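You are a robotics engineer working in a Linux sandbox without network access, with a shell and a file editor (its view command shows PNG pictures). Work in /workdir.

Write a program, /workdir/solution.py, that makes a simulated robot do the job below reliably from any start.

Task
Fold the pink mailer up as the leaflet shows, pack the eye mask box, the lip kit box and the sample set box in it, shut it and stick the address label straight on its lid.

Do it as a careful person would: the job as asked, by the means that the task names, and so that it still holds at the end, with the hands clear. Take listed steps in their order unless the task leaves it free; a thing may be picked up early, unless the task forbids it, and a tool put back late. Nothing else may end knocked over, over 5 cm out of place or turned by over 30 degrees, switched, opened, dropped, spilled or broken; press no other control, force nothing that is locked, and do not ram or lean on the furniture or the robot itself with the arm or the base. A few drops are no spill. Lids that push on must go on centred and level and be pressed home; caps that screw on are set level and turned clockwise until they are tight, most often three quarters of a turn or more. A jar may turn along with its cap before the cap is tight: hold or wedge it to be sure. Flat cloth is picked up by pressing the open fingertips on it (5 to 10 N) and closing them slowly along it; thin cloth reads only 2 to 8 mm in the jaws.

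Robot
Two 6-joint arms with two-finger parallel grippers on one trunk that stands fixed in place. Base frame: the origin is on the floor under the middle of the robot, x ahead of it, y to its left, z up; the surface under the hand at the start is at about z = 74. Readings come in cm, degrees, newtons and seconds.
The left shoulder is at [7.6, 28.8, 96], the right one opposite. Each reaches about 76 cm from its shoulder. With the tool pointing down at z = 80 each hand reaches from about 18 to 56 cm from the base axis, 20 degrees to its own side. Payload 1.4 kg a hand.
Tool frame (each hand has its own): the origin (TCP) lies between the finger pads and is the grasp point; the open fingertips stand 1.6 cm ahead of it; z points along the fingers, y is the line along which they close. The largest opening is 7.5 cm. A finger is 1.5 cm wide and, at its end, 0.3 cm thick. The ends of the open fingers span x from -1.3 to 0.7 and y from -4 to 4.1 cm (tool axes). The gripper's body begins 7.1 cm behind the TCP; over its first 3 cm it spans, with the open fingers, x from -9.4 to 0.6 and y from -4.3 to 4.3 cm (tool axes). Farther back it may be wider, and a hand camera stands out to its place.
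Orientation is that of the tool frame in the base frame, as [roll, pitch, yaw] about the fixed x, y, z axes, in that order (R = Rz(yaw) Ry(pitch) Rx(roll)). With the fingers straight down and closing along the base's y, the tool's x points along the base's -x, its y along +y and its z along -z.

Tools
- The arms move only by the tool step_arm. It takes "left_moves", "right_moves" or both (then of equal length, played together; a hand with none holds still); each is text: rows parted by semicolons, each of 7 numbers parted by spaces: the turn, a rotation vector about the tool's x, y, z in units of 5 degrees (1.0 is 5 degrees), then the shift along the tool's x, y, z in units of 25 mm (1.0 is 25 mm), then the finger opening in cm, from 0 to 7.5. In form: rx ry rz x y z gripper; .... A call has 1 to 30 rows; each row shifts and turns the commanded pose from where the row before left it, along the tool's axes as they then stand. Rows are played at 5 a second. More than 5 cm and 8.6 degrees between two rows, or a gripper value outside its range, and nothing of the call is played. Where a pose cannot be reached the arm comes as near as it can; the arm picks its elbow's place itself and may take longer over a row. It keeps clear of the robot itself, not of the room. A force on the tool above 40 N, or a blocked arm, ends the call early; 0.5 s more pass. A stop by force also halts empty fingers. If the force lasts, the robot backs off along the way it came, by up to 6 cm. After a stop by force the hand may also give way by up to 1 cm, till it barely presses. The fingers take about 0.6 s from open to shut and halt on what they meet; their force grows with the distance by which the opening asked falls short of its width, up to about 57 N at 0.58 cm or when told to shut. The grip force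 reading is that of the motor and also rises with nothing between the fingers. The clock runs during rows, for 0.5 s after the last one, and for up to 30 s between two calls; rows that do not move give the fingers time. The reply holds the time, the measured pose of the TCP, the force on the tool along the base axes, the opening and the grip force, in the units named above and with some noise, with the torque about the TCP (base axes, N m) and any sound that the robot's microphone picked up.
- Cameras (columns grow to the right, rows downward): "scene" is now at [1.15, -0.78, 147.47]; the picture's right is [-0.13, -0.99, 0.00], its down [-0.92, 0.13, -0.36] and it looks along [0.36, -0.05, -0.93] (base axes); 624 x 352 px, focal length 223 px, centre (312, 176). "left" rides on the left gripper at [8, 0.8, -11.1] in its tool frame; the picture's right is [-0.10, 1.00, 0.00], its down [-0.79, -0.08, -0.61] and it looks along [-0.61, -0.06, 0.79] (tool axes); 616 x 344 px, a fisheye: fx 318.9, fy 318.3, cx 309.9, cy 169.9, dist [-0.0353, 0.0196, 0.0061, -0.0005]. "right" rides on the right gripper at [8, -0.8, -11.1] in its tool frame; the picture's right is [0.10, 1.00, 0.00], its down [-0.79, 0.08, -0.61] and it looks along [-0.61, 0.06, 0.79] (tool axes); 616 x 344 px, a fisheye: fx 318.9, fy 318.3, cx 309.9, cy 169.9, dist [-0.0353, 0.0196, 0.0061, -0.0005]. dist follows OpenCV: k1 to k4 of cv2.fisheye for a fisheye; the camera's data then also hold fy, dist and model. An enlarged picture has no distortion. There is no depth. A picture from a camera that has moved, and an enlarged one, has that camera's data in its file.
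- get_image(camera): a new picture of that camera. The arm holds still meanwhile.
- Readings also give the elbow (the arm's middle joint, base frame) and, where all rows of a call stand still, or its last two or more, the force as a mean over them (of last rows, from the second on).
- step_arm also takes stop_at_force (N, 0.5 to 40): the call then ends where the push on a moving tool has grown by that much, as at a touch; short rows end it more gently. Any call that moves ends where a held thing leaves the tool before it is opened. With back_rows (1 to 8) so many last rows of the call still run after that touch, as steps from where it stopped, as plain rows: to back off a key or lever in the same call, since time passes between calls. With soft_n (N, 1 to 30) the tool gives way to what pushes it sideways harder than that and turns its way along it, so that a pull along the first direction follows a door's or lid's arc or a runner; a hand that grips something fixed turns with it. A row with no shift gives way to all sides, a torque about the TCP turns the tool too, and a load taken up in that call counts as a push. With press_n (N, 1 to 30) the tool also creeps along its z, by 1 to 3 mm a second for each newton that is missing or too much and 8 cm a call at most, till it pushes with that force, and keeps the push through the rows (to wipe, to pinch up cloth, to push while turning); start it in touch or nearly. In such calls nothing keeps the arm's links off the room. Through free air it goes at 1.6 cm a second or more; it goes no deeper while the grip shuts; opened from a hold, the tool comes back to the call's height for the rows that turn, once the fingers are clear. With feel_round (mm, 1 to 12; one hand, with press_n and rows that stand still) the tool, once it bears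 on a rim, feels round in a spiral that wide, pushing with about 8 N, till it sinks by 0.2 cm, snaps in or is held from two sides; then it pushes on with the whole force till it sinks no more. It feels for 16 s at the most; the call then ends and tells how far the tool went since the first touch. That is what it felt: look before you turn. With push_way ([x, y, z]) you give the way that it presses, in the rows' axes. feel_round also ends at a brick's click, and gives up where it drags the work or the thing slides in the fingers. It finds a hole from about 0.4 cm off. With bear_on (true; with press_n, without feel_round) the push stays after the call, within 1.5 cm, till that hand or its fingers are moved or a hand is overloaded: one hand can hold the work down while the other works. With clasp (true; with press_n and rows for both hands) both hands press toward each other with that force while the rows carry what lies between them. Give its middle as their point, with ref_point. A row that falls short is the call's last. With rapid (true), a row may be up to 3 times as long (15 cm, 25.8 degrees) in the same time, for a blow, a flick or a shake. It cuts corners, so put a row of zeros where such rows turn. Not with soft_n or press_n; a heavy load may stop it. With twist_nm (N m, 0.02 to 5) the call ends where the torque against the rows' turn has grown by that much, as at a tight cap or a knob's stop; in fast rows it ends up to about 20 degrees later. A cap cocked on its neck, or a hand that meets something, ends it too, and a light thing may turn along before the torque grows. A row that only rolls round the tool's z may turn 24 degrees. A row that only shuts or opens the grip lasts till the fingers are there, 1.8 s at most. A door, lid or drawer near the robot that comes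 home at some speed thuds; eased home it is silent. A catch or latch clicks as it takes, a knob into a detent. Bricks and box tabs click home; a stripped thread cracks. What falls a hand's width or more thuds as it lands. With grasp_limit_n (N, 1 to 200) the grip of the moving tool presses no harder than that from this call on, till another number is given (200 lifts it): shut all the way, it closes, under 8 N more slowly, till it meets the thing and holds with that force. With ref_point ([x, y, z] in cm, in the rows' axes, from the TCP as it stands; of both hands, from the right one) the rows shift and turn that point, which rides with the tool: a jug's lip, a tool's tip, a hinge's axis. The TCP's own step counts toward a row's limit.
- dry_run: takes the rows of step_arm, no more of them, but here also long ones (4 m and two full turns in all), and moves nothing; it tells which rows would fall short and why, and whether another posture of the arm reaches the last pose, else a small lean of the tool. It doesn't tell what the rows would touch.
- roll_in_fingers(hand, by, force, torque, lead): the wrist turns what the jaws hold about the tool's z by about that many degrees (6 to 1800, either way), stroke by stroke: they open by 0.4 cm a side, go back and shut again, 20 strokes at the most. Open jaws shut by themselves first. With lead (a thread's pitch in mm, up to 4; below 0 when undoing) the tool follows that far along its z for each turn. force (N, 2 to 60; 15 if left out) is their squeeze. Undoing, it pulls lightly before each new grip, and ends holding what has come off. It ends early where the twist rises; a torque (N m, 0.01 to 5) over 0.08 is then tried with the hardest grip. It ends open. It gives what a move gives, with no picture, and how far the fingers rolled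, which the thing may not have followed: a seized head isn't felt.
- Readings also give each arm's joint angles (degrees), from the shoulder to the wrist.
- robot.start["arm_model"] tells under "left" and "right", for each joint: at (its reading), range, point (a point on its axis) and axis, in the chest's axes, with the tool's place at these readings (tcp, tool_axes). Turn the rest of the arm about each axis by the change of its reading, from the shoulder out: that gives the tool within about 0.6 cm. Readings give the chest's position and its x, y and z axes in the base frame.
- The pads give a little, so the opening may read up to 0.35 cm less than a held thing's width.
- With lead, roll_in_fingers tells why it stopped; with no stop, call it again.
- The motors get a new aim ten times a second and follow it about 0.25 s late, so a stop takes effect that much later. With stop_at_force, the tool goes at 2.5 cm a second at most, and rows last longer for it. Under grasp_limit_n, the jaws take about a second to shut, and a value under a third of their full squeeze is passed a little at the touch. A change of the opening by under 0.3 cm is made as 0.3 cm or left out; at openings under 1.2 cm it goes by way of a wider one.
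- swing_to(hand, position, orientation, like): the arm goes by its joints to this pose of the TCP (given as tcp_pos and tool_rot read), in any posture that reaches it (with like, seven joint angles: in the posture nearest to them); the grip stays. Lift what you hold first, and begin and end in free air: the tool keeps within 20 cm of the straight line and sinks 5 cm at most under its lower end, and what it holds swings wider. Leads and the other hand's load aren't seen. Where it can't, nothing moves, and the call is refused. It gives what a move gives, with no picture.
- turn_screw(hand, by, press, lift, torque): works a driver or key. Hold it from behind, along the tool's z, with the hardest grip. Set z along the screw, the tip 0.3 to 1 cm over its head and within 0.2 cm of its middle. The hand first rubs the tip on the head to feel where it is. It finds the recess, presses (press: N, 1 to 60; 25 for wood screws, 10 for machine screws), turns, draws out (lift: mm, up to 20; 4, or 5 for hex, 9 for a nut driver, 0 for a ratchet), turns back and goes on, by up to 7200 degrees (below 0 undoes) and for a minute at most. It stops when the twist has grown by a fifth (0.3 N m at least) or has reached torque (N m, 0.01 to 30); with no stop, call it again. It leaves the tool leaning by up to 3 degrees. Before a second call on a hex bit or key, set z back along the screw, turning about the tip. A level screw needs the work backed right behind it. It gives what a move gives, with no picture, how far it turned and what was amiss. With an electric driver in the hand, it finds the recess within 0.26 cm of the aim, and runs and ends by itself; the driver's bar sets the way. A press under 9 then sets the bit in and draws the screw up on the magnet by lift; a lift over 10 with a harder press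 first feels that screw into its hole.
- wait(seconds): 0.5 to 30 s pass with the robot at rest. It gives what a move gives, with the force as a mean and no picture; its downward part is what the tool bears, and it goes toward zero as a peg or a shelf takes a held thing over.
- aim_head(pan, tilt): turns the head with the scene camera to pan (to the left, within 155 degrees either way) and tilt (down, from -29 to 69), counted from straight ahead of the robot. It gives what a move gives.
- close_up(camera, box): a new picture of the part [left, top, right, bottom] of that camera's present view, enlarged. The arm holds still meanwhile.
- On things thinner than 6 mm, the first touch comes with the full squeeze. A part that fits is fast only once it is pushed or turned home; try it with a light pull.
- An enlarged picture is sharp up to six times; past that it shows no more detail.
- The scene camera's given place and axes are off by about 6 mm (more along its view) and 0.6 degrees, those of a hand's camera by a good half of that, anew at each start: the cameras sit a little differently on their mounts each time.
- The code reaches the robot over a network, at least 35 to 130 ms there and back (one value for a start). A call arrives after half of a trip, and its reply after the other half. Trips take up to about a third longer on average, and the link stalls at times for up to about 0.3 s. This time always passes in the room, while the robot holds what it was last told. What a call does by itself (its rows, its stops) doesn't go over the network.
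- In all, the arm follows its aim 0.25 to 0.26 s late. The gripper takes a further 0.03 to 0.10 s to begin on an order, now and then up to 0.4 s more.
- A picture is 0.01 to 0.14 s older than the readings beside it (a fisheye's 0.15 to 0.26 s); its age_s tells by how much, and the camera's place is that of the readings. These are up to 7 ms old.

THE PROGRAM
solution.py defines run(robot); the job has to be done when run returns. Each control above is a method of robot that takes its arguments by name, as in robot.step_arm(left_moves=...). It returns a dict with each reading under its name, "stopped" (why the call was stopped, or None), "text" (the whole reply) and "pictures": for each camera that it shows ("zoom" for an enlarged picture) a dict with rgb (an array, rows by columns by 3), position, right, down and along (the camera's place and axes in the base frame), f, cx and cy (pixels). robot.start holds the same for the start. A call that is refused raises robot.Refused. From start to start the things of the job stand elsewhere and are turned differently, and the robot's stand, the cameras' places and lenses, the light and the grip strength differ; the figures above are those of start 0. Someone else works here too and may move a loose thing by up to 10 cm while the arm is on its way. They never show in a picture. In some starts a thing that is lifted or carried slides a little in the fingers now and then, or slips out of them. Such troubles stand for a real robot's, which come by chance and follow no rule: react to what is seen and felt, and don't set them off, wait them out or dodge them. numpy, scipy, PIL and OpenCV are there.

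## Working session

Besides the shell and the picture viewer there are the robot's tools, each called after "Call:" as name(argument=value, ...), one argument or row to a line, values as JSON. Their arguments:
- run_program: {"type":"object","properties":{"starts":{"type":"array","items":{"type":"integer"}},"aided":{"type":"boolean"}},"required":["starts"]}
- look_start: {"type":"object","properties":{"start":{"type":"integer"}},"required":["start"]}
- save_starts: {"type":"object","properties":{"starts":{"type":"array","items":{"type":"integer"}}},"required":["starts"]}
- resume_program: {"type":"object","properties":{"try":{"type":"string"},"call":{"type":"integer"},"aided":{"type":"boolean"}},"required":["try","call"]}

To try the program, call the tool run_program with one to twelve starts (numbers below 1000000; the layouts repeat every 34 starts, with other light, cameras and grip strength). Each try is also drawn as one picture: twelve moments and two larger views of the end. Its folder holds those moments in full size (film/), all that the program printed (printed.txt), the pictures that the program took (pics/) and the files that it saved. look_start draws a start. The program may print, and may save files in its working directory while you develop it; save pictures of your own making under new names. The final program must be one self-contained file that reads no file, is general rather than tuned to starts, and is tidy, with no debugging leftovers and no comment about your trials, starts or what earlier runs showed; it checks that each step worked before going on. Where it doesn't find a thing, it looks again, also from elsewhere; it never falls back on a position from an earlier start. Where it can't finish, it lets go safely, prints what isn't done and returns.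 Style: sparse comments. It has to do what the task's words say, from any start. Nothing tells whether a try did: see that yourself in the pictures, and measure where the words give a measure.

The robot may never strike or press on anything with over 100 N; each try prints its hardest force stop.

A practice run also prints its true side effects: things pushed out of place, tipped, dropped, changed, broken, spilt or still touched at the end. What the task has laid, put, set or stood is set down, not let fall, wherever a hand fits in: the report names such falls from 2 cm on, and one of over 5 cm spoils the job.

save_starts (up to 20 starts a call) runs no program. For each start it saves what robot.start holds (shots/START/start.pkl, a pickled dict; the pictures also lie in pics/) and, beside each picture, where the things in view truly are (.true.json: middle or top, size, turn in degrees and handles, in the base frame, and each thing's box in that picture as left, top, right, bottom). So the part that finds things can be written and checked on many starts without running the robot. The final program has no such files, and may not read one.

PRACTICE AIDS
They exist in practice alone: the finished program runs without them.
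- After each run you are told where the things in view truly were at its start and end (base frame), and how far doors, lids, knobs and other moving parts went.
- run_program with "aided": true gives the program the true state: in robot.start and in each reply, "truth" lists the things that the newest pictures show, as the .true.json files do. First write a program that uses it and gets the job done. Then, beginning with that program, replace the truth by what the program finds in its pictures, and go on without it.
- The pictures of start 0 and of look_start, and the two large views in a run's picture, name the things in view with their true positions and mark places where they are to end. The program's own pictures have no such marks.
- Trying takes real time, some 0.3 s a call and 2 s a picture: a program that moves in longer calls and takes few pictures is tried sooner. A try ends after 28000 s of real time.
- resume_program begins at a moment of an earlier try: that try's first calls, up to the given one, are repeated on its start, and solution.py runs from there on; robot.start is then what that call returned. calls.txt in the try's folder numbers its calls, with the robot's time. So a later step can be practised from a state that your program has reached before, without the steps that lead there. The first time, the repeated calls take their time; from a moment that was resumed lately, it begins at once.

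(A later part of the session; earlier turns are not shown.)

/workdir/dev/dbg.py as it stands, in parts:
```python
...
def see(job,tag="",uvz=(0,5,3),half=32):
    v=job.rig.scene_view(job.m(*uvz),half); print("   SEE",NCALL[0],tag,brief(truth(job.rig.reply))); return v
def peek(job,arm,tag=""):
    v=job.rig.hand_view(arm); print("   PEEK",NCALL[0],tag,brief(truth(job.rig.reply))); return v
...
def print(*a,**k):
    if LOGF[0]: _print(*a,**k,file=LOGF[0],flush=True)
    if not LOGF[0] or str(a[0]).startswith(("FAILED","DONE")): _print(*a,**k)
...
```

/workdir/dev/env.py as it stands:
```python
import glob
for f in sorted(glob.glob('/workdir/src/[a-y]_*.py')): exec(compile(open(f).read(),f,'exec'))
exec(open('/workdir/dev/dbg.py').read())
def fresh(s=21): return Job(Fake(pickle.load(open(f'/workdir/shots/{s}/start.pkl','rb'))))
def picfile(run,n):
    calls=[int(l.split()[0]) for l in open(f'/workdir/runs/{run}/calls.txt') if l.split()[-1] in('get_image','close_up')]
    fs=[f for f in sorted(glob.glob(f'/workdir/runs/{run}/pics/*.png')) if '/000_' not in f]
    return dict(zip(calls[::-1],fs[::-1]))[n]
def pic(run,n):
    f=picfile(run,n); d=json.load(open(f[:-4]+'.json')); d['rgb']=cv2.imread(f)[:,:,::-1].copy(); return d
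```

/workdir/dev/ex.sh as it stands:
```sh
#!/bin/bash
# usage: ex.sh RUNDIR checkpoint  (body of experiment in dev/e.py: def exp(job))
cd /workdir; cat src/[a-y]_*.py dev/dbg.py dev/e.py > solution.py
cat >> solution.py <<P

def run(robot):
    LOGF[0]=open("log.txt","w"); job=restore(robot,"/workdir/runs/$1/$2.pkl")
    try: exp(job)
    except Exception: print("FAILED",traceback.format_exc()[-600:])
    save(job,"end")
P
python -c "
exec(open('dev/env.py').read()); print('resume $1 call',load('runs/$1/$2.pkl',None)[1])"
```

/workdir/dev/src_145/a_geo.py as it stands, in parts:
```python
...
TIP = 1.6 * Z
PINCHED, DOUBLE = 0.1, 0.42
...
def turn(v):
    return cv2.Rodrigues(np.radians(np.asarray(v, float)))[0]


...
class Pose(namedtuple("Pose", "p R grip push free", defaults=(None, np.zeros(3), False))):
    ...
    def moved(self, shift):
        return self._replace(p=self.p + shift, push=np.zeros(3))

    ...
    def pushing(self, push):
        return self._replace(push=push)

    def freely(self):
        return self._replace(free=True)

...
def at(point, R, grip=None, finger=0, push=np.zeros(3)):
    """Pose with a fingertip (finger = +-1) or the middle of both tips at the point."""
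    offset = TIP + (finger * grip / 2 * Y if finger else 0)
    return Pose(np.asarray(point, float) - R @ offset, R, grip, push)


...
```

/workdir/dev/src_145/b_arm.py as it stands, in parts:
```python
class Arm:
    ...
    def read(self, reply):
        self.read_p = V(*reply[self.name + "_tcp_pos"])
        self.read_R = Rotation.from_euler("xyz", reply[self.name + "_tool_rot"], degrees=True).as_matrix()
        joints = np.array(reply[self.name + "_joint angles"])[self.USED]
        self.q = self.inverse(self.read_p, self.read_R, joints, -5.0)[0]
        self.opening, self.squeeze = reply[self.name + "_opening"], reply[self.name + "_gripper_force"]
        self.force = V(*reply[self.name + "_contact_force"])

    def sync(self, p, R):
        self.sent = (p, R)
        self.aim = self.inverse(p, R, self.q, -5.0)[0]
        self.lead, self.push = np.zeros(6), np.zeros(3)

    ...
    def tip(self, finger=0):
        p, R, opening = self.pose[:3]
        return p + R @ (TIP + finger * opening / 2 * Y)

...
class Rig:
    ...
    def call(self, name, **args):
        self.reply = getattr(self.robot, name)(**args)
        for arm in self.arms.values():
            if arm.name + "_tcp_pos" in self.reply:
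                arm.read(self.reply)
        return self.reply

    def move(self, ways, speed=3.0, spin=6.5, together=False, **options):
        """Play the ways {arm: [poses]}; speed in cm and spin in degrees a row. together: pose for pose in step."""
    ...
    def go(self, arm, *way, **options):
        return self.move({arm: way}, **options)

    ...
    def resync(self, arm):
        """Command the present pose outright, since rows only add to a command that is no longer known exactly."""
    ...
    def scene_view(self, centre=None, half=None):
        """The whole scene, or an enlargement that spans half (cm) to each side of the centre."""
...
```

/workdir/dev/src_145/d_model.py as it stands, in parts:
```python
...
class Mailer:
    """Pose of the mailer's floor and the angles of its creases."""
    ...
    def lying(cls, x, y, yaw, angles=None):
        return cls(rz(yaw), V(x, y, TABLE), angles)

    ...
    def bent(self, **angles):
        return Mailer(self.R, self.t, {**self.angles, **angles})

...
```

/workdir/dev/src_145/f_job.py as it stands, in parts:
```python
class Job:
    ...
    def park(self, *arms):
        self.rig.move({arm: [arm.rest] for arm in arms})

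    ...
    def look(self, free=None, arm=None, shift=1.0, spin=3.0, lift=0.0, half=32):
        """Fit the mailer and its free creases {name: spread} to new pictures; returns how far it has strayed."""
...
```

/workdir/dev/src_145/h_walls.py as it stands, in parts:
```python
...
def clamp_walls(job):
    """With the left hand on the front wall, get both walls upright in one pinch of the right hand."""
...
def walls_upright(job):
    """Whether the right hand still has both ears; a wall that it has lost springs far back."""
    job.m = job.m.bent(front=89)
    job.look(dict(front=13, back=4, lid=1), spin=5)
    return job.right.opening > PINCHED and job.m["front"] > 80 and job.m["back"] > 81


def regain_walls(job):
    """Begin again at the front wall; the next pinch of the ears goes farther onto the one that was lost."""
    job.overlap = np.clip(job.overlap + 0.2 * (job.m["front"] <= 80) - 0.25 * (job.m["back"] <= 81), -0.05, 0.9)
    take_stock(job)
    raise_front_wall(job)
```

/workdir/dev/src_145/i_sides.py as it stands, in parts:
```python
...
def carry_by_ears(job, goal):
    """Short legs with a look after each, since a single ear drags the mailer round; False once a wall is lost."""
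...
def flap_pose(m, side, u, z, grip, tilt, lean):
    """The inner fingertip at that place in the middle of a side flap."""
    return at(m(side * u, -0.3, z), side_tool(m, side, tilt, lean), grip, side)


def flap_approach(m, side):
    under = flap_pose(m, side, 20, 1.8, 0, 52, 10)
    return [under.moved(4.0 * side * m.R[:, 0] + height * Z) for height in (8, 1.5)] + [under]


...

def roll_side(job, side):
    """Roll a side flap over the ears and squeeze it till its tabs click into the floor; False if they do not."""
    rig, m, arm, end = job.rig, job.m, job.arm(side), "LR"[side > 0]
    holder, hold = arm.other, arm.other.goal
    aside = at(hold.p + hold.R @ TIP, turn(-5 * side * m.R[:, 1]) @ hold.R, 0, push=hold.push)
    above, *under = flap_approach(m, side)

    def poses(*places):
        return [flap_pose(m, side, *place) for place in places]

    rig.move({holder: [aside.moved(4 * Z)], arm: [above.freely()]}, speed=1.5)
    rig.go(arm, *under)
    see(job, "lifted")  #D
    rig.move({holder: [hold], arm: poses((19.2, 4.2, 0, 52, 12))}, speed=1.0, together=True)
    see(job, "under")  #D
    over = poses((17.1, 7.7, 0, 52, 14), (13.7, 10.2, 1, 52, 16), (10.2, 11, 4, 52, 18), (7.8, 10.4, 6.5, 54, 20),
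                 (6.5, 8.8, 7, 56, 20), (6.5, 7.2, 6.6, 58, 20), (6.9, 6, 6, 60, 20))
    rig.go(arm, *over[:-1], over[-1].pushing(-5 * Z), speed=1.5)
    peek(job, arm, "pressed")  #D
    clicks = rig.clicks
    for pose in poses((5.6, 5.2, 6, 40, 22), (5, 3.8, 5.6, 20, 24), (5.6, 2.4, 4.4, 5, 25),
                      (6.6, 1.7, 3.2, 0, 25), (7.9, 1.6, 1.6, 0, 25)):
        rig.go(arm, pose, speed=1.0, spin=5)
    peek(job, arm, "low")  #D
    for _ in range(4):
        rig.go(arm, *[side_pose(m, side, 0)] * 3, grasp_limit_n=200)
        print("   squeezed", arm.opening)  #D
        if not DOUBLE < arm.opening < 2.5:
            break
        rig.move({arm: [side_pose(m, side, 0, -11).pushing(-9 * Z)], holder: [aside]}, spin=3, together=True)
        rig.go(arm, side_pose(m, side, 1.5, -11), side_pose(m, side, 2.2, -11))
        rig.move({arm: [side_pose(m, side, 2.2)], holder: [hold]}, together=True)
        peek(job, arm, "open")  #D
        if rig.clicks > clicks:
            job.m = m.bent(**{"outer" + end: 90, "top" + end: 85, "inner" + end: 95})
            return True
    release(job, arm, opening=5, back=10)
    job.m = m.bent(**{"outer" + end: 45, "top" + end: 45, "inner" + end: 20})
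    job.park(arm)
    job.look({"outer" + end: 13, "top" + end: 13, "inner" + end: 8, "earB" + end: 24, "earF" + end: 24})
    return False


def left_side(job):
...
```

```bash
cd /workdir && python - <<'E'
p='src/i_sides.py'; s=open(p).read()
old=s[s.index("    rig.move({holder: [aside.moved(4 * Z)]"):s.index("    rig.go(arm, *over[:-1]")]
new='''    # A flap that has stayed curled is raised by its outer wall, or its end would jam outside the ears.
    if m["top" + end] + m["inner" + end] > 45:
        under += poses((14, 2.2, 0, 52, 10))
        up = poses((13.6, 3, 0, 52, 12), (12.6, 4.3, 0, 52, 15), (11.6, 5.1, 0, 54, 18), (10.4, 6.7, 2, 54, 19),
                   (9.2, 8.3, 4, 54, 19))
    else:
        up = poses((19.2, 4.2, 0, 52, 12), (17.1, 7.7, 0, 52, 14), (13.7, 10.2, 1, 52, 16), (10.2, 11, 4, 52, 18))
    rig.move({holder: [aside.moved(4 * Z)], arm: [above.freely()]}, speed=1.5)
    rig.go(arm, *under)
    see(job, "lifted")  #D
    rig.move({holder: [hold], arm: up[:1]}, speed=1.0, together=True)
    see(job, "under")  #D
    over = up[1:] + poses((7.8, 10.4, 6.5, 54, 20), (6.5, 8.8, 7, 56, 20), (6.5, 7.2, 6.6, 58, 20), (6.9, 6, 6, 60, 20))
'''
s=s.replace(old,new)
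s=s.replace('''{"outer" + end: 45, "top" + end: 45, "inner" + end: 20}''','''{"outer" + end: 40, "top" + end: 45, "inner" + end: 40}''')
open(p,'w').write(s)
E
cat > dev/e.py <<'E'
def exp(job):
    rig = job.rig
    rig.call("wait", seconds=0.5)
    for arm in (job.left, job.right):
        rig.resync(arm)
    job.left.grip, job.right.grip = 7.5, 0
    rig.scene_view()
    job.m = job.m.bent(outerL=40, topL=45, innerL=40)
    job.look({"outerL": 13, "topL": 13, "innerL": 8, "earBL": 24, "earFL": 24})
    left_side(job)
    see(job, "end")
    print("DONE")
E
bash dev/ex.sh 148_start268 left_side; sed -n '/STEP left_side/,$p' runs/148_start268/log.txt | cut -c1-260
```

```text
resume 148_start268 call 163
STEP left_side
   LOOK 125 (39.6,-3.7,-93) moved [-0.8 -0.1] -0 share 0.84/171 err [-0.4  -0.44] -1 z0.1 tilt1 front=92/90 back=85/86 lid=0/-1 | wingR=-7.7
   LOOK 127 (38.8,-8.1,-88) moved [-0.2 -0.1] 0 share 0.82/165 err [-0.39 -0.41] -1 z0.2 tilt1 front=92/90 back=85/86 lid=0/-1 | wingR=-7.7
   SEE 130 ear M=([39.9,-7.5,74.2],-90.0,0) back=85.9 earBL=165.9 earBR=89.1 earFR=88.3 front~=90
   SEE 135 ear M=([39.0,-8.0,74.2],-84.0,0) back=86 earBL=98.2 earBR=91.9 earFL=154.5 earFR=92.4 front=89.8
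   LOOK 139 (38.5,-8.3,-85) moved [-0.3 -0.2] 3 share 0.84/142 err [-0.46 -0.32] -1 z0.0 tilt0 front=93/90 back=86/86 lid=-0/-1 wingR=5/-8 earBL=100/98 earFL=91 | earFR=92.3
   LOOK 140 (38.5,-8.3,-85) moved [-0.  0.] -0 share 0.85/168 err [-0.47 -0.31] -1 z0.0 tilt0 front=93/90 back=86/86 lid=-0/-1 | earFR=92.3 wingR=-7.7
   SEE 143 lifted M=([38.7,-7.9,78.2],-86.0,4) back=85.9 earBR=90.4 earFR=90.6 front=89.7
   SEE 145 under M=([38.7,-7.9,74.3],-86.0,1) back=85.8 earBR=90.9 earFR=91.2 front=89.6 innerL=7 outerL=16.2 topL=7.9
   PEEK 147 pressed M=([38.8,-8.0,74.1],-86.0,0) back~=86 earBL=98.9 earBR=90.7 earFL=90.5 earFR=91 front=89.5 innerL=12.4 outerL=87 topL=89.8
   PEEK 153 low M=([38.8,-8.1,74.1],-86.0,0) back~=86 earBL=90 earBR=91.2 earFL=90 earFR=91.5 front=89.6 innerL=92.9 outerL=90 topL=76.3
   squeezed 0.84
   PEEK 158 open M=([39.1,-8.5,74.1],-86.0,0) back~=87 earBL=89.5 earBR=92.3 earFL=89.5 earFR=92.7 front=89.7 innerL=99.3 outerL=89.6 topL=80.0
   NOTE 159 heard: click, click
   squeezed 0.87
   PEEK 163 open M=([39.2,-8.3,74.2],-86.0,0) back~=87 earBL=89.7 earBR=92.3 earFL=89.5 earFR=92.7 front=89.8 innerL=96.1 outerL=89.6 topL=83.2
SAVED left_side call 163 t None
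DONE
```

Call:
resume_program(
  try="147_start268",
  call=180,
  aided=true,
)

```text
start 268: the program ran to its end; ended at 607 s after 195 calls; force stops 0; side effects: parcel right front ear is still touched; parcel right back ear is still touched; picture: runs/149_start268/film.png
truly, at the start (base frame, cm): pink mailer middle [39.9, 2.8, 74.1], turned -101.0 degrees; eye mask box middle [63.2, -18.2, 74.8], turned 13.0 degrees; pink mailer inside top [40.3, 2.7, 74.3], turned -101.0 degrees; lip kit box middle [62.4, -37.7, 74.8], turned 35.0 degrees; sample set box middle [52.5, -30.5, 74.8], turned -93.0 degrees; address label middle [48.7, 35.8, 81.5], turned -64.0 degrees; pink mailer right inner wall middle [36.1, -16.3, 74.1], turned to 0.0 degrees (shut 90.0, open 0.0); pink mailer right wall top middle [36.8, -12.9, 74.1], turned to 0.0 degrees (shut 90.0, open 0.0); pink mailer right outer wall middle [37.4, -9.5, 74.1], turned to -0.0 degrees (shut 90.0, open 0.0); pink mailer right back ear middle [46.4, -10.4, 74.1], turned to 0.0 degrees (shut 90.0, open 0.0); pink mailer right front ear middle [28.9, -6.9, 74.1], turned to -0.0 degrees (shut 90.0, open 0.0); label feeder middle [51.9, 37.4, 77.7], turned -64.0 degrees; pink mailer right lid wing middle [55.5, -11.1, 74.1], turned to 0.0 degrees (shut 90.0, open 0.0); pink mailer back wall middle [48.8, 1.0, 74.1], turned to -0.0 degrees (shut 90.0, open 0.0); pink mailer front wall middle [31.0, 4.5, 74.1], turned to 0.0 degrees (shut 90.0, open 0.0); pink mailer left inner wall middle [43.7, 21.8, 74.1], turned to 0.0 degrees (shut 90.0, open 0.0)
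truly, at the end (base frame, cm): pink mailer middle [39.3, -5.6, 74.9], turned -86.0 degrees; eye mask box middle [47.1, -36.0, 74.8], turned 0.0 degrees; pink mailer inside top [39.7, -5.6, 75.1], turned -86.0 degrees; lip kit box middle [62.4, -37.7, 74.8], turned 35.0 degrees; sample set box middle [35.3, -35.7, 74.8], turned -180.0 degrees; address label middle [48.7, 35.8, 81.5], turned -64.0 degrees; pink mailer right front ear middle [36.7, -15.2, 77.2], turned to 87.0 degrees (shut 90.0, open 0.0); pink mailer right outer wall middle [40.2, -18.0, 74.1], turned to 4.8 degrees (shut 90.0, open 0.0); pink mailer right back ear middle [43.2, -14.7, 77.2], turned to 87.3 degrees (shut 90.0, open 0.0); pink mailer right wall top middle [40.4, -21.5, 74.2], turned to 1.1 degrees (shut 90.0, open 0.0); pink mailer right inner wall middle [40.7, -24.9, 74.3], turned to 1.1 degrees (shut 90.0, open 0.0); pink mailer front wall middle [33.4, -6.3, 78.0], turned to 89.7 degrees (shut 90.0, open 0.0); pink mailer back wall middle [45.2, -5.4, 78.1], turned to 89.9 degrees (shut 90.0, open 0.0); pink mailer right lid wing middle [46.2, -16.6, 86.1], turned to -4.7 degrees (shut 90.0, open 0.0); pink mailer lid middle [45.3, -6.2, 86.9], turned to -0.3 degrees (shut 90.0, open 0.0); pink mailer left back ear middle [41.9, 3.1, 78.7], turned to 95.1 degrees (shut 90.0, open 0.0)
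truly, parts that move: pink mailer right inner wall turns from 90 (shut) to 0 (open) degrees: 0 at the start, 0 to 1.1 on the way, 1.1 at the end; pink mailer right wall top turns from 90 (shut) to 0 (open) degrees: 0 at the start, 0 to 3.2 on the way, 1.1 at the end; pink mailer right outer wall turns from 90 (shut) to 0 (open) degrees: -0 at the start, -1.6 to 12 on the way, 4.8 at the end; pink mailer right back ear turns from 90 (shut) to 0 (open) degrees: 0 at the start, -0.1 to 143.2 on the way, 87.3 at the end; pink mailer right front ear turns from 90 (shut) to 0 (open) degrees: -0 at the start, -0 to 172 on the way, 87 at the end; pink mailer right lid wing turns from 90 (shut) to 0 (open) degrees: 0 at the start, -15.6 to 0.3 on the way, -4.7 at the end; pink mailer back wall turns from 90 (shut) to 0 (open) degrees: -0 at the start, -1.1 to 136.9 on the way, 89.9 at the end; pink mailer front wall turns from 90 (shut) to 0 (open) degrees: 0 at the start, 0 to 91.6 on the way, 89.7 at the end
FAILED Traceback (most recent call last):
  File "solution.py", line 2679, in run
    try: exp(job)
         ~~~^^^^^
  File "solution.py", line 2673, in exp
    left_side(job)
    ~~~~~~~~~^^^^^
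  File "solution.py", line 2097, in left_side
    raise Failed("the left wall did not click home")
<run_path>.Failed: the left wall did not click home
```

```bash
cd /workdir && cut -c1-240 runs/149_start268/log.txt | head -50; ls runs/149_start268/pics | grep png | head -30 | tr '\n' ' '; diff dev/src_145/i_sides.py src/i_sides.py | head -40
```

```text
   LOOK 168 (38.7,-8.2,-88) moved [0.2 0.1] -3 share 0.51/104 err [-0.31 -0.4 ] -1 z0.1 tilt0 outerL=39 topL=47 innerL=36 earBL=94/95 earFL=88 | wingR=-4.7
   LOOK 170 (38.5,-8.2,-88) moved [-0.5 -0.2] -0 share 0.68/133 err [-0.31 -0.38] -1 z0.1 tilt1 front=93/90 back=84/84 lid=-1/-1 | wingR=-4.7
   LOOK 171 (38.5,-8.2,-88) moved [ 0. -0.] -0 share 0.65/129 err [-0.41 -0.4 ] -1 z0.1 tilt1 front=92/90 back=85/84 lid=-1/-1 | wingR=-4.7
   SEE 174 lifted M=([38.9,-8.0,78.6],-87.0,4) back~=80 earBL=94.8 earBR=90.4 earFL=87.7 earFR=90.4 front=89.8 outerL=44.8 topL=20.7
   SEE 176 under M=([38.6,-8.1,74.1],-86.0,0) back~=83 earBL=94.8 earBR=90.6 earFL=87.7 earFR=90.6 front=89.7 innerL=52.7 outerL=44.8 topL=20.7
   PEEK 178 pressed M=([38.6,-8.1,74.1],-86.0,0) back~=83 earBL=94.3 earBR=90.7 earFL=89 earFR=90.7 front=89.7 innerL=84.5 outerL=60.6 topL=32.8
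   NOTE 180 stopped in row 4 (left hand): the held thing left the tool; the commanded pose is now the measured one
   PEEK 186 low M=([39.3,-8.8,74.1],-88.0,0) back~=78 earBL=134.7 earBR=93.8 earFL=90.3 earFR=93.6 front~=91 innerL=124.6 outerL=90.4 topL=-18.3
   squeezed 4.65
   LOOK 191 (38.8,-9.2,-89) moved [ 0.4 -1. ] -1 share 0.46/93 err [-0.46 -0.39] -1 z0.0 tilt0 outerL=47 topL=46 innerL=35 earBL=94 earFL=94/93 | earBR=93.8 earFR=93.6 wingR=-4.7
   LOOK 192 (38.8,-9.2,-89) moved [0. 0.] 0 share 0.84/151 err [-0.45 -0.37] -1 z0.0 tilt0 front=92/92 back=87/86 lid=-1/-1 | earBR=93.8 earFR=93.6 wingR=-4.7
   LOOK 194 (38.3,-7.6,-87) moved [-0.7  0.4] 1 share 0.80/148 err [-0.43 -0.34] -1 z0.0 tilt0 front=92/91 back=87/86 lid=-1/-1 | wingR=-4.7
   LOOK 195 (38.3,-7.7,-88) moved [ 0. -0.] -0 share 0.78/146 err [-0.43 -0.35] -2 z0.0 tilt0 front=92/91 back=87/86 lid=-1/-1 | wingR=-4.7
   SEE 198 lifted M=([38.7,-7.2,78.0],-86.0,3) back~=82 earBL=95.2 earBR=90.6 earFL=92.8 earFR=90.6 front=90.8 innerL=71.7 outerL=51 topL=3.4
   SEE 200 under M=([38.3,-7.2,74.1],-86.0,0) back~=87 earBL=95.1 earBR=91.1 earFL=92.8 earFR=91.2 front=90.9 innerL=71.7 outerL=50.9 topL=3.4
   PEEK 202 pressed M=([38.3,-7.2,74.1],-85.0,0) back~=88 earBL=96.7 earBR=91.1 earFL=92.7 earFR=91.1 front=90.9 innerL=102.8 outerL=70.4 topL=14.3
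   NOTE 207 stopped in row 1 (left hand): the held thing left the tool; the commanded pose is now the measured one
   PEEK 209 low M=([38.4,-7.3,74.1],-86.0,0) back~=85 earBL=90 earBR=91.5 earFL=90 earFR=91.5 front=91.2 innerL=124.1 outerL=90.4 topL=47.6
   squeezed 0.81
   PEEK 214 open M=([38.8,-7.5,74.2],-85.0,0) back~=87 earBL=89.9 earBR=91.5 earFL=89.8 earFR=91.6 front=91.3 innerL=123.6 outerL=90.3 topL=46.9
   squeezed 0.84
   PEEK 219 open M=([38.9,-7.4,74.1],-86.0,0) back~=87 earBL=89.9 earBR=91.5 earFL=89.8 earFR=91.5 front=91.3 innerL=122.9 outerL=90.3 topL=48.0
   squeezed 0.84
   PEEK 224 open M=([39.1,-7.5,74.1],-86.0,0) back~=87 earBL=89.9 earBR=91.4 earFL=89.9 earFR=91.4 front=91.3 innerL=122.7 outerL=90.3 topL=49.8
   squeezed 0.84
   PEEK 229 open M=([39.2,-7.5,74.1],-87.0,0) back~=88 earBL=89.9 earBR=91.5 earFL=89.7 earFR=91.4 front=91.3 innerL=121.2 outerL=90.1 topL=49.2
   LOOK 233 (38.5,-7.6,-87) moved [0.2 0.1] 1 share 0.71/138 err [-0.49 -0.35] -1 z0.0 tilt0 outerL=52 topL=61 innerL=40 earBL=112 earFL=172/89 | wingR=-4.7
   LOOK 234 (38.5,-7.6,-87) moved [ 0. -0.] -0 share 0.70/135 err [-0.46 -0.36] -1 z0.0 tilt0 front=92/91 back=87/86 lid=-1/-1 | earFL=89.3 wingR=-4.7
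   LOOK 236 (38.3,-7.7,-88) moved [-0.7  0.3] 0 share 0.74/142 err [-0.44 -0.32] -1 z0.1 tilt0 front=93/91 back=87/86 lid=-1/-1 | earFL=89.3 wingR=-4.7
   LOOK 237 (38.3,-7.7,-88) moved [-0. -0.] -0 share 0.69/133 err [-0.45 -0.32] -1 z0.1 tilt0 front=92/91 back=87/86 lid=-1/-1 | earFL=89.3 wingR=-4.7
   SEE 240 lifted M=([38.6,-7.7,78.0],-87.0,4) back~=82 earBL=89.2 earBR=90.5 earFL=89.3 earFR=90.6 front=90.8 innerL=75.2 outerL=51.7 topL=32.8
   SEE 242 under M=([38.4,-7.8,74.1],-87.0,0) back~=88 earBL=89.2 earBR=90.7 earFL=89.3 earFR=90.8 front=90.9 innerL=75.2 outerL=51.6 topL=32.8
   PEEK 244 pressed M=([38.4,-7.8,74.1],-87.0,0) back~=88 earBL=84.8 earBR=90.8 earFL=89.2 earFR=90.8 front~=90 innerL=90.1 outerL=47.7 topL=30.7
   NOTE 245 stopped in row 4 (left hand): the held thing left the tool; the commanded pose is now the measured one
   PEEK 252 low M=([38.7,-7.8,74.6],-87.0,3) back~=71 earBL=146.8 earBR=91.1 earFL=92.9 earFR=91.2 front=91.2 innerL=113.4 outerL=76.6 outerR=2.8
   squeezed 5.64
   LOOK 257 (38.8,-5.8,-90) moved [0.6 2. ] -2 share 0.50/89 err [-0.06 -1.06] -3 z0.8 tilt5 outerL=46 topL=44 innerL=38 earBL=88 earFL=172/93 | outerR=4.8 wingR=-4.7
   LOOK 258 (38.9,-5.7,-90) moved [0.  0.1] -0 share 0.48/84 err [-0.04 -1.01] -3 z0.8 tilt5 front=92/91 back=86/87 lid=-1/-0 | earFL=92.8 outerR=4.8 wingR=-4.7
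   LOOK 260 (38.2,-8.4,-85) moved [-0.8 -0.4] 3 share 0.60/102 err [-0.14 -0.95] -2 z0.6 tilt4 front=92/91 back=86/87 lid=-1/-1 | earFL=92.8 wingR=-4.7
   LOOK 261 (38.2,-8.4,-85) moved [0. 0.] -0 share 0.60/100 err [-0.14 -0.94] -2 z0.6 tilt4 front=92/91 back=86/87 lid=-0/-1 | earFL=92.8 wingR=-4.7
   SEE 264 lifted M=([38.3,-7.5,78.7],-83.0,9) back~=78 earBL=95.2 earBR=89.4 earFL=92.8 earFR=89.4 front=90.7 outerL=51.6 topL=9.5
   SEE 266 under M=([38.1,-7.9,74.7],-83.0,4) back~=84 earBL=95.2 earBR=89.4 earFL=92.8 earFR=89.3 front~=86 innerL=67.3 outerL=51.5 outerR=3.6 topL=9.5
   NOTE 267 stopped in row 12 (left hand): the held thing left the tool; the commanded pose is now the measured one
   PEEK 270 pressed M=([38.2,-8.0,74.1],-83.0,0) back~=87 earBL=99 earBR=89.2 earFL=92.8 earFR=89.1 front~=92 innerL=98.2 outerL=69 topL=19.5
   PEEK 276 low M=([38.8,-8.4,74.2],-85.0,0) back~=84 earBL=122.1 earBR=89.6 earFL=112.9 earFR=89.2 front~=91 innerL=121.6 outerL=91 topL=-9.4
   squeezed 4.8
   LOOK 281 (38.5,-9.1,-87) moved [ 0.4 -0.6] -1 share 0.45/90 err [-0.26 -0.67] -2 z0.3 tilt2 outerL=46 topL=47 innerL=37 earBL=88 earFL=181/93 | wingR=-4.7
   LOOK 282 (38.6,-9.1,-87) moved [ 0. -0.] -0 share 0.75/127 err [-0.25 -0.67] -2 z0.3 tilt2 front=92/91 back=88/88 lid=-0/-1 | earFL=92.8 wingR=-4.7
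   LOOK 284 (38.4,-8.3,-87) moved [-0.6 -0.3] 1 share 0.76/130 err [-0.31 -0.69] -1 z0.3 tilt2 front=92/91 back=88/88 lid=0/-1 | earFL=92.8 wingR=-4.7
   LOOK 285 (38.4,-8.3,-87) moved [-0.  0.] 0 share 0.79/134 err [-0.32 -0.66] -1 z0.3 tilt2 front=92/91 back=88/88 lid=-0/-1 | earFL=92.8 wingR=-4.7
213_zoom.png 218_scene.png 219_zoom.png 221_zoom.png 222_zoom.png 225_zoom.png 227_zoom.png 229_left.png 238_left.png 243_zoom.png 244_zoom.png 246_zoom.png 247_zoom.png 250_zoom.png 252_zoom.png 254_left.png 262_left.png 267_left.png 272_left.png 278_left.png 283_left.png 287_zoom.png 288_zoom.png 290_zoom.png 291_zoom.png 294_zoom.png 296_zoom.png 299_left.png 307_left.png 312_zoom.png 44a45,51
>     # A flap that has stayed curled is raised by its outer wall, or its end would jam outside the ears.
>     if m["top" + end] + m["inner" + end] > 45:
>         under += poses((14, 2.2, 0, 52, 10))
>         up = poses((13.6, 3, 0, 52, 12), (12.6, 4.3, 0, 52, 15), (11.6, 5.1, 0, 54, 18), (10.4, 6.7, 2, 54, 19),
>                    (9.2, 8.3, 4, 54, 19))
>     else:
>         up = poses((19.2, 4.2, 0, 52, 12), (17.1, 7.7, 0, 52, 14), (13.7, 10.2, 1, 52, 16), (10.2, 11, 4, 52, 18))
48c55
<     rig.move({holder: [hold], arm: poses((19.2, 4.2, 0, 52, 12))}, speed=1.0, together=True)
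---
>     rig.move({holder: [hold], arm: up[:1]}, speed=1.0, together=True)
50,51c57
<     over = poses((17.1, 7.7, 0, 52, 14), (13.7, 10.2, 1, 52, 16), (10.2, 11, 4, 52, 18), (7.8, 10.4, 6.5, 54, 20),
<                  (6.5, 8.8, 7, 56, 20), (6.5, 7.2, 6.6, 58, 20), (6.9, 6, 6, 60, 20))
---
>     over = up[1:] + poses((7.8, 10.4, 6.5, 54, 20), (6.5, 8.8, 7, 56, 20), (6.5, 7.2, 6.6, 58, 20), (6.9, 6, 6, 60, 20))
72c78
<     job.m = m.bent(**{"outer" + end: 45, "top" + end: 45, "inner" + end: 20})
---
>     job.m = m.bent(**{"outer" + end: 40, "top" + end: 45, "inner" + end: 40})
```

```bash
cd /workdir && cp dev/e.py dev/e_retry.py && cat > dev/e.py <<'E'
def exp(job):
    rig, arm, m, side = job.rig, job.left, job.m, -1
    rig.call("wait", seconds=0.5)
    rig.scene_view()
    see(job, "state")
    peek(job, job.left, "state")
    peek(job, job.right, "state")
    for a in (job.left, job.right):
        print(a.name, a.tip(-1), a.tip(1), a.opening, a.force)
    print("DONE")
E
bash dev/ex.sh 148_start268 left_side
```

```text
resume 148_start268 call 163
```

Call:
resume_program(
  try="147_start268",
  call=130,
  aided=true,
)

```text
start 268: the program ran to its end; ended at 312 s after 5 calls; force stops 0; side effects: parcel right front ear is still touched; parcel right back ear is still touched; parcel left side is still touched; parcel left inner is still touched; picture: runs/150_start268/film.png
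truly, at the start (base frame, cm): pink mailer middle [39.9, 2.8, 74.1], turned -101.0 degrees; eye mask box middle [63.2, -18.2, 74.8], turned 13.0 degrees; pink mailer inside top [40.3, 2.7, 74.3], turned -101.0 degrees; lip kit box middle [62.4, -37.7, 74.8], turned 35.0 degrees; sample set box middle [52.5, -30.5, 74.8], turned -93.0 degrees; address label middle [48.7, 35.8, 81.5], turned -64.0 degrees; pink mailer right inner wall middle [36.1, -16.3, 74.1], turned to 0.0 degrees (shut 90.0, open 0.0); pink mailer right wall top middle [36.8, -12.9, 74.1], turned to 0.0 degrees (shut 90.0, open 0.0); pink mailer right outer wall middle [37.4, -9.5, 74.1], turned to -0.0 degrees (shut 90.0, open 0.0); pink mailer right back ear middle [46.4, -10.4, 74.1], turned to 0.0 degrees (shut 90.0, open 0.0); pink mailer right front ear middle [28.9, -6.9, 74.1], turned to -0.0 degrees (shut 90.0, open 0.0); label feeder middle [51.9, 37.4, 77.7], turned -64.0 degrees; pink mailer right lid wing middle [55.5, -11.1, 74.1], turned to 0.0 degrees (shut 90.0, open 0.0); pink mailer back wall middle [48.8, 1.0, 74.1], turned to -0.0 degrees (shut 90.0, open 0.0); pink mailer front wall middle [31.0, 4.5, 74.1], turned to 0.0 degrees (shut 90.0, open 0.0); pink mailer left inner wall middle [43.7, 21.8, 74.1], turned to 0.0 degrees (shut 90.0, open 0.0)
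truly, at the end (base frame, cm): pink mailer middle [38.5, -8.1, 74.1], turned -87.0 degrees; eye mask box middle [47.1, -36.0, 74.8], turned 0.0 degrees; pink mailer inside top [38.9, -8.0, 74.3], turned -87.0 degrees; lip kit box middle [62.4, -37.7, 74.8], turned 35.0 degrees; sample set box middle [35.3, -35.7, 74.8], turned -180.0 degrees; pink mailer left outer wall middle [37.9, 1.3, 77.3], turned to 89.8 degrees (shut 90.0, open 0.0); pink mailer left wall top middle [37.9, 1.0, 80.7], turned to 46.3 degrees (shut 90.0, open 0.0); pink mailer left back ear middle [41.2, 0.9, 77.2], turned to 95.2 degrees (shut 90.0, open 0.0); pink mailer right back ear middle [42.2, -16.8, 77.2], turned to 91.0 degrees (shut 90.0, open 0.0); pink mailer left inner wall middle [38.1, -2.3, 80.5], turned to 51.3 degrees (shut 90.0, open 0.0); pink mailer right front ear middle [34.2, -17.3, 78.0], turned to 91.1 degrees (shut 90.0, open 0.0); pink mailer right outer wall middle [39.2, -20.5, 74.2], turned to 0.8 degrees (shut 90.0, open 0.0); pink mailer left front ear middle [33.2, 0.4, 78.0], turned to 96.0 degrees (shut 90.0, open 0.0); pink mailer right wall top middle [39.4, -24.0, 74.2], turned to 0.4 degrees (shut 90.0, open 0.0); pink mailer left lid wing middle [43.8, 2.8, 86.3], turned to -1.5 degrees (shut 90.0, open 0.0); pink mailer right inner wall middle [39.6, -27.4, 74.3], turned to 0.3 degrees (shut 90.0, open 0.0)
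truly, parts that move: pink mailer right inner wall turns from 90 (shut) to 0 (open) degrees: 0 at the start, 0 to 0.3 on the way, 0.3 at the end; pink mailer right wall top turns from 90 (shut) to 0 (open) degrees: 0 at the start, 0 to 0.4 on the way, 0.4 at the end; pink mailer right outer wall turns from 90 (shut) to 0 (open) degrees: -0 at the start, -1.6 to 0.8 on the way, 0.8 at the end; pink mailer right back ear turns from 90 (shut) to 0 (open) degrees: 0 at the start, -0.1 to 143.2 on the way, 91 at the end; pink mailer right front ear turns from 90 (shut) to 0 (open) degrees: -0 at the start, -0 to 172 on the way, 91.1 at the end; pink mailer right lid wing turns from 90 (shut) to 0 (open) degrees: 0 at the start, -15.6 to 0.3 on the way, -4.8 at the end; pink mailer back wall turns from 90 (shut) to 0 (open) degrees: -0 at the start, -1.1 to 136.9 on the way, 90.2 at the end; pink mailer front wall turns from 90 (shut) to 0 (open) degrees: 0 at the start, 0 to 88.9 on the way, 65.3 at the end
DONE
```

```bash
cd /workdir && cut -c1-300 runs/150_start268/log.txt; ls runs/150_start268/pics | grep png; grep -h "PEEK.*pressed" runs/12[01]_*/log.txt | grep topL | grep -v "topR" | sed 's/M=([^)]*)//' | cut -c1-150 | head -24
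```

```text
   SEE 166 state M=([38.5,-8.1,74.1],-87.0,0) back~=90 earBL=95.2 earBR=91 earFL=96 earFR=91.1 front~=64 innerL=51.2 outerL=89.8 topL=46.3
   PEEK 167 state M=([38.5,-8.1,74.1],-87.0,0) back~=90 earBL=95.2 earBR=91 earFL=96 earFR=91.1 front~=64 innerL=51.2 outerL=89.8 topL=46.3
   PEEK 168 state M=([38.5,-8.1,74.1],-87.0,0) back~=90 earBL=95.2 earBR=91 earFL=96 earFR=91.1 front~=64 innerL=51.2 outerL=89.8 topL=46.3
left [38.1  -1.8  81.05] [38.05  1.04 75.73] 6.03 [-1.   0.6  7.2]
right [ 38.35 -17.3   75.21] [ 38.34 -17.09  75.21] 0.21 [-2.1 -1.3  7.9]
DONE
SAVED end call 168 t None
162_scene.png
163_zoom.png
164_left.png
165_right.png
```

```bash
cd /workdir && python - <<'E'
p='src/i_sides.py'; s=open(p).read()
old=s[s.index("def roll_side"):s.index("    peek(job, arm, \"low\")")]
new='''def roll_ways(m, side):
    """The ways under a side flap, up and over the ears, and down inside them."""
    end = "LR"[side > 0]
    if m["top" + end] + m["inner" + end] < 45:
        ways = ((), ((19.2, 4.2, 0, 52, 12), (17.1, 7.7, 0, 52, 14), (13.7, 10.2, 1, 52, 16), (10.2, 11, 4, 52, 18),
                     (7.8, 10.4, 6.5, 54, 20), (6.5, 8.8, 7, 56, 20), (6.5, 7.2, 6.6, 58, 20), (6.9, 6, 6, 60, 20)),
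                ((5.6, 5.2, 6, 40, 22), (5, 3.8, 5.6, 20, 24), (5.6, 2.4, 4.4, 5, 25), (6.6, 1.7, 3.2, 0, 25),
                 (7.9, 1.6, 1.6, 0, 25)))
    else:
        # A flap that has stayed curled does not draw its outer wall after it, so the outer finger holds that up.
        ways = (((14, 2.2, 0, 52, 10),),
                ((13.6, 3, 0, 52, 12), (12.6, 4.3, 0, 52, 15), (11.4, 4.9, 0, 54, 18), (10.2, 6.5, 2, 54, 19),
                 (7.6, 10.2, 6.5, 54, 20), (5.5, 9.8, 6.5, 54, 20), (7.3, 8.2, 4, 60, 20), (7.8, 6.4, 3, 60, 20)),
                ((6.6, 6.2, 3.6, 42, 21), (5.5, 5.4, 4.2, 25, 22), (5.2, 3.9, 4.2, 10, 24), (5.6, 2.4, 3.8, 3, 25),
                 (6.6, 1.7, 2.9, 0, 25), (7.9, 1.6, 1.6, 0, 25)))
    under, over, down = ([flap_pose(m, side, *place) for place in way] for way in ways)
    return flap_approach(m, side) + under, over, down


def roll_side(job, side):
    """Roll a side flap over the ears and squeeze it till its tabs click into the floor; False if they do not."""
    rig, m, arm, end = job.rig, job.m, job.arm(side), "LR"[side > 0]
    holder, hold = arm.other, arm.other.goal
    aside = at(hold.p + hold.R @ TIP, turn(-5 * side * m.R[:, 1]) @ hold.R, 0, push=hold.push)
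    (above, *under), over, down = roll_ways(m, side)
    rig.move({holder: [aside.moved(4 * Z)], arm: [above.freely()]}, speed=1.5)
    rig.go(arm, *under)
    see(job, "lifted")  #D
    rig.move({holder: [hold], arm: over[:1]}, speed=1.0, together=True)
    see(job, "under")  #D
    if not (holder.opening > DOUBLE if side > 0 else walls_upright(job)):
        rig.go(arm, *under[::-1], above)
        job.park(arm)
        return False
    rig.go(arm, *over[1:-1], over[-1].pushing(-5 * Z), speed=1.5)
    peek(job, arm, "pressed")  #D
    clicks = rig.clicks
    for pose in down:
        rig.go(arm, pose, speed=1.0, spin=5)
        peek(job, arm, "down")  #D
'''
s=s.replace(old,new)
open(p,'w').write(s)
E
cat > dev/e.py <<'E'
def exp(job):
    rig, arm, side = job.rig, job.left, -1
    rig.call("wait", seconds=0.5)
    for a in (job.left, job.right):
        a.sync(a.read_p, a.read_R); a.grip = 0; a.adrift = True
    rig.scene_view()
    m = job.m = job.m.bent(outerL=0, topL=0, innerL=0)
    (above, *under), over, down = roll_ways(m, side)
    see(job, "state")
    up = walls_upright(job)
    print("upright", up)
    rig.go(arm, *under[::-1], above)
    job.park(arm)
    if not walls_upright(job):
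        regain_walls(job)
        clamp_walls(job)
    left_side(job)
    see(job, "end")
    print("DONE")
E
bash dev/ex.sh 148_start268 left_side
```

```text
resume 148_start268 call 163
```

Call:
resume_program(
  try="147_start268",
  call=129,
  aided=true,
)

```text
start 268: the program ran to its end; ended at 393 s after 73 calls; force stops 0; side effects: parcel right front ear is still touched; parcel right back ear is still touched; parcel left inner is still touched; picture: runs/151_start268/film.png
truly, at the start (base frame, cm): pink mailer middle [39.9, 2.8, 74.1], turned -101.0 degrees; eye mask box middle [63.2, -18.2, 74.8], turned 13.0 degrees; pink mailer inside top [40.3, 2.7, 74.3], turned -101.0 degrees; lip kit box middle [62.4, -37.7, 74.8], turned 35.0 degrees; sample set box middle [52.5, -30.5, 74.8], turned -93.0 degrees; address label middle [48.7, 35.8, 81.5], turned -64.0 degrees; pink mailer right inner wall middle [36.1, -16.3, 74.1], turned to 0.0 degrees (shut 90.0, open 0.0); pink mailer right wall top middle [36.8, -12.9, 74.1], turned to 0.0 degrees (shut 90.0, open 0.0); pink mailer right outer wall middle [37.4, -9.5, 74.1], turned to -0.0 degrees (shut 90.0, open 0.0); pink mailer right back ear middle [46.4, -10.4, 74.1], turned to 0.0 degrees (shut 90.0, open 0.0); pink mailer right front ear middle [28.9, -6.9, 74.1], turned to -0.0 degrees (shut 90.0, open 0.0); label feeder middle [51.9, 37.4, 77.7], turned -64.0 degrees; pink mailer right lid wing middle [55.5, -11.1, 74.1], turned to 0.0 degrees (shut 90.0, open 0.0); pink mailer back wall middle [48.8, 1.0, 74.1], turned to -0.0 degrees (shut 90.0, open 0.0); pink mailer front wall middle [31.0, 4.5, 74.1], turned to 0.0 degrees (shut 90.0, open 0.0); pink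 mailer left inner wall middle [43.7, 21.8, 74.1], turned to 0.0 degrees (shut 90.0, open 0.0)
truly, at the end (base frame, cm): pink mailer middle [39.1, -8.3, 74.1], turned -86.0 degrees; eye mask box middle [47.1, -36.0, 74.8], turned 0.0 degrees; pink mailer inside top [39.5, -8.2, 74.3], turned -86.0 degrees; lip kit box middle [62.4, -37.7, 74.8], turned 35.0 degrees; sample set box middle [35.3, -35.7, 74.8], turned -180.0 degrees; address label middle [48.7, 35.8, 81.5], turned -64.0 degrees; pink mailer left outer wall middle [38.5, 1.1, 77.3], turned to 89.6 degrees (shut 90.0, open 0.0); pink mailer left inner wall middle [38.6, 0.4, 77.4], turned to 97.0 degrees (shut 90.0, open 0.0); pink mailer left front ear middle [35.3, 0.5, 77.2], turned to 89.5 degrees (shut 90.0, open 0.0); pink mailer right front ear middle [36.4, -17.4, 77.2], turned to 91.7 degrees (shut 90.0, open 0.0); pink mailer right back ear middle [43.2, -16.9, 77.4], turned to 91.6 degrees (shut 90.0, open 0.0); pink mailer right outer wall middle [39.9, -20.7, 74.2], turned to 0.7 degrees (shut 90.0, open 0.0); pink mailer left wall top middle [38.5, 0.7, 80.5], turned to 82.3 degrees (shut 90.0, open 0.0); pink mailer left back ear middle [42.1, 1.0, 77.4], turned to 89.5 degrees (shut 90.0, open 0.0); pink mailer right wall top middle [40.1, -24.2, 74.2], turned to 0.5 degrees (shut 90.0, open 0.0); pink mailer front wall middle [33.2, -8.6, 77.3], turned to 89.8 degrees (shut 90.0, open 0.0)
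truly, parts that move: pink mailer right inner wall turns from 90 (shut) to 0 (open) degrees: 0 at the start, 0 to 0.3 on the way, 0.2 at the end; pink mailer right wall top turns from 90 (shut) to 0 (open) degrees: 0 at the start, 0 to 0.5 on the way, 0.5 at the end; pink mailer right outer wall turns from 90 (shut) to 0 (open) degrees: -0 at the start, -1.6 to 2.2 on the way, 0.7 at the end; pink mailer right back ear turns from 90 (shut) to 0 (open) degrees: 0 at the start, -0.1 to 143.2 on the way, 91.6 at the end; pink mailer right front ear turns from 90 (shut) to 0 (open) degrees: -0 at the start, -0 to 172 on the way, 91.7 at the end; pink mailer right lid wing turns from 90 (shut) to 0 (open) degrees: 0 at the start, -15.6 to 0.3 on the way, -4.7 at the end; pink mailer back wall turns from 90 (shut) to 0 (open) degrees: -0 at the start, -1.1 to 136.9 on the way, 84.4 at the end; pink mailer front wall turns from 90 (shut) to 0 (open) degrees: 0 at the start, 0 to 90.7 on the way, 89.8 at the end
DONE
```

```bash
cd /workdir && sed 's/M=([^)]*)//' runs/151_start268/log.txt | cut -c1-200 | head -60
```

```text
   SEE 166 state  back=90.2 earBR=90.5 earFR=90.6 front=65.3 innerL=7.1 outerL=16 topL=8.0
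   LOOK 167 (37.9,-8.4,-88) moved [-0.6 -0.1] -3 share 0.49/91 err [-0.51 -0.54] -1 z0.1 tilt0 front=66/65 back=90/90 lid=-0 | innerL=7.1 outerL=16 topL=8.0
upright False
   LOOK 171 (37.9,-8.3,-88) moved [0.  0.1] 0 share 0.69/135 err [-0.5 -0.4] -1 z0.0 tilt0 front=66/65 back=90/90 lid=-0/-1 | earBL=95.2 wingR=-4.8
   LOOK 175 (38.1,-7.9,-88) moved [0.2 0.4] -0 share 0.66/177 err [-0.45 -0.31] -1 z0.0 tilt0 front=52/51 back=79 | back~=78 wingR=-4.8
   LOOK 176 (38.0,-7.9,-88) moved [-0. -0.] -0 share 0.63/169 err [-0.46 -0.31] -1 z0.0 tilt0 front=52/51 back=79 lid=-1 earBR=86/85 earFR=90/90 earBL=96 earFL=93 | back~=78 wingR=-4.8
   front regained 0.24
   LOOK 182 (44.0,-0.6,-100) moved [ 2.  -0.6] -1 share 0.76/133 err [-0.31 -0.48] -1 z0.2 tilt1 front=72/70 back=72/72 lid=-1 earBR=86/85 wingR=-2 | 
   front again 0.21
   back ear 0.21
   SEE 187 pulled  back=81.9 earBL=94.8 earBR=90.6 earFL=92.7 earFR=90.5 front=88.8 wingR=-4.8
   LOOK 190 (44.2,-0.7,-101) moved [ 0.2 -0.1] -1 share 0.80/107 err [-0.27 -0.5 ] -1 z0.2 tilt1 front=90/89 back=77 earBR=90/85 earFR=90/90 | back~=78
   both ears 0.27 5.0
   LOOK 196 (44.2,-0.6,-101) moved [0.  0.1] -0 share 0.76/112 err [-0.35 -0.62] -1 z0.1 tilt1 back=77/77 lid=-1 | 
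   LOOK 198 (44.2,-0.5,-101) moved [0.  0.1] 0 share 0.75/118 err [-0.35 -0.52] -1 z0.1 tilt1 back=77/77 lid=-1 | 
   LOOK 200 (44.2,-0.5,-101) moved [-0. -0.] 0 share 0.81/120 err [-0.39 -0.53] -2 z0.1 tilt1 back=82/82 lid=-1 | earBR=95.6 earFR=95.8
   LOOK 202 (44.2,-0.5,-100) moved [0.  0.1] 0 share 0.78/120 err [-0.38 -0.47] -1 z0.1 tilt1 back=85/84 lid=-1 | 
   dragged 0.33 3.2 104.6952837198285
   clamped 0.24 [8.36 0.33 1.08]
   LOOK 206 (44.3,-0.5,-101) moved [ 0.1 -0. ] -0 share 0.68/146 err [-0.3  -0.51] -2 z0.2 tilt1 front=92/91 back=85/84 lid=-1/-0 | 
   LOOK 208 (41.3,-4.2,-95) moved [-0.3  0.1] -1 share 0.75/164 err [-0.33 -0.45] -1 z0.1 tilt0 front=93/90 back=85/84 lid=-0/-0 | 
   LOOK 210 (38.7,-8.0,-88) moved [-0.3  0. ] 0 share 0.79/158 err [-0.42 -0.38] -1 z0.1 tilt0 front=93/90 back=85/84 lid=-0/-0 | 
   LOOK 211 (38.7,-8.0,-88) moved [-0. -0.] -0 share 0.80/161 err [-0.44 -0.38] -1 z0.1 tilt0 front=92/90 back=85/84 lid=-1/-0 | 
   SEE 214 lifted  back=84.4 earBR=90.5 earFR=90.4 front=90.3
   SEE 216 under  back=84.4 earBR=90.7 earFR=90.7 front=90.2 innerL=6.7 outerL=16.9 topL=7.5
   LOOK 217 (38.3,-8.3,-88) moved [-0.3 -0.3] 0 share 0.61/125 err [-0.37 -0.39] -1 z0.1 tilt0 front=89/90 back=85/84 lid=-1 | innerL=6.7 outerL=16.9 topL=7.5
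   PEEK 219 pressed  back~=84 earBL=94.8 earBR=90.6 earFL=92.7 earFR=90.7 front=90.2 innerL=12.8 outerL=87.2 topL=88.1
   PEEK 221 down  back~=84 earBL=103.9 earBR=90.6 earFL=92.7 earFR=90.7 front~=90 innerL=11.3 outerL=90.5 topL=85.6
   PEEK 223 down  back=84.4 earBL=102.1 earBR=90.7 earFL=93 earFR=90.7 front~=90 innerL=38.9 outerL=90.5 topL=74.3
   PEEK 225 down  back~=84 earBL=89.4 earBR=90.7 earFL=91.5 earFR=90.7 front=90.3 innerL=47.8 outerL=88.3 topL=91.3
   PEEK 227 down  back~=84 earBL=89.8 earBR=90.8 earFL=90.4 earFR=90.9 front=90.3 innerL=62.3 outerL=88.9 topL=92.0
   PEEK 229 down  back~=85 earBL=90.2 earBR=91.4 earFL=90.4 earFR=91.4 front=90.4 innerL=97.4 outerL=90.4 topL=73.3
   PEEK 230 low  back~=85 earBL=90.2 earBR=91.4 earFL=90.4 earFR=91.4 front=90.4 innerL=97.5 outerL=90.4 topL=73.3
   squeezed 0.87
   NOTE 232 heard: click, click
   PEEK 235 open  back~=84 earBL=89.5 earBR=91.6 earFL=89.5 earFR=91.7 front=89.8 innerL=97 outerL=89.6 topL=82.3
   SEE 236 end  back~=84 earBL=89.5 earBR=91.6 earFL=89.5 earFR=91.7 front=89.8 innerL=97 outerL=89.6 topL=82.3
DONE
SAVED end call 236 t None
```

```bash
cd /workdir && cat > dev/e.py <<'E'
def exp(job):
    rig = job.rig
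    rig.call("wait", seconds=0.5)
    for arm in (job.left, job.right):
        rig.resync(arm)
    job.left.grip, job.right.grip = 7.5, 0
    rig.scene_view()
    job.m = job.m.bent(outerL=40, topL=45, innerL=40)
    job.look({"outerL": 13, "topL": 13, "innerL": 8, "earBL": 24, "earFL": 24})
    for _ in range(2):
        carry_by_ears(job, Mailer.lying(39, job.left_y, -88))
        if roll_side(job, -1):
            print("DONE")
            break
    see(job, "end")
E
cp dev/e.py dev/e_retry.py; bash dev/ex.sh 148_start268 left_side
```

```text
resume 148_start268 call 163
```

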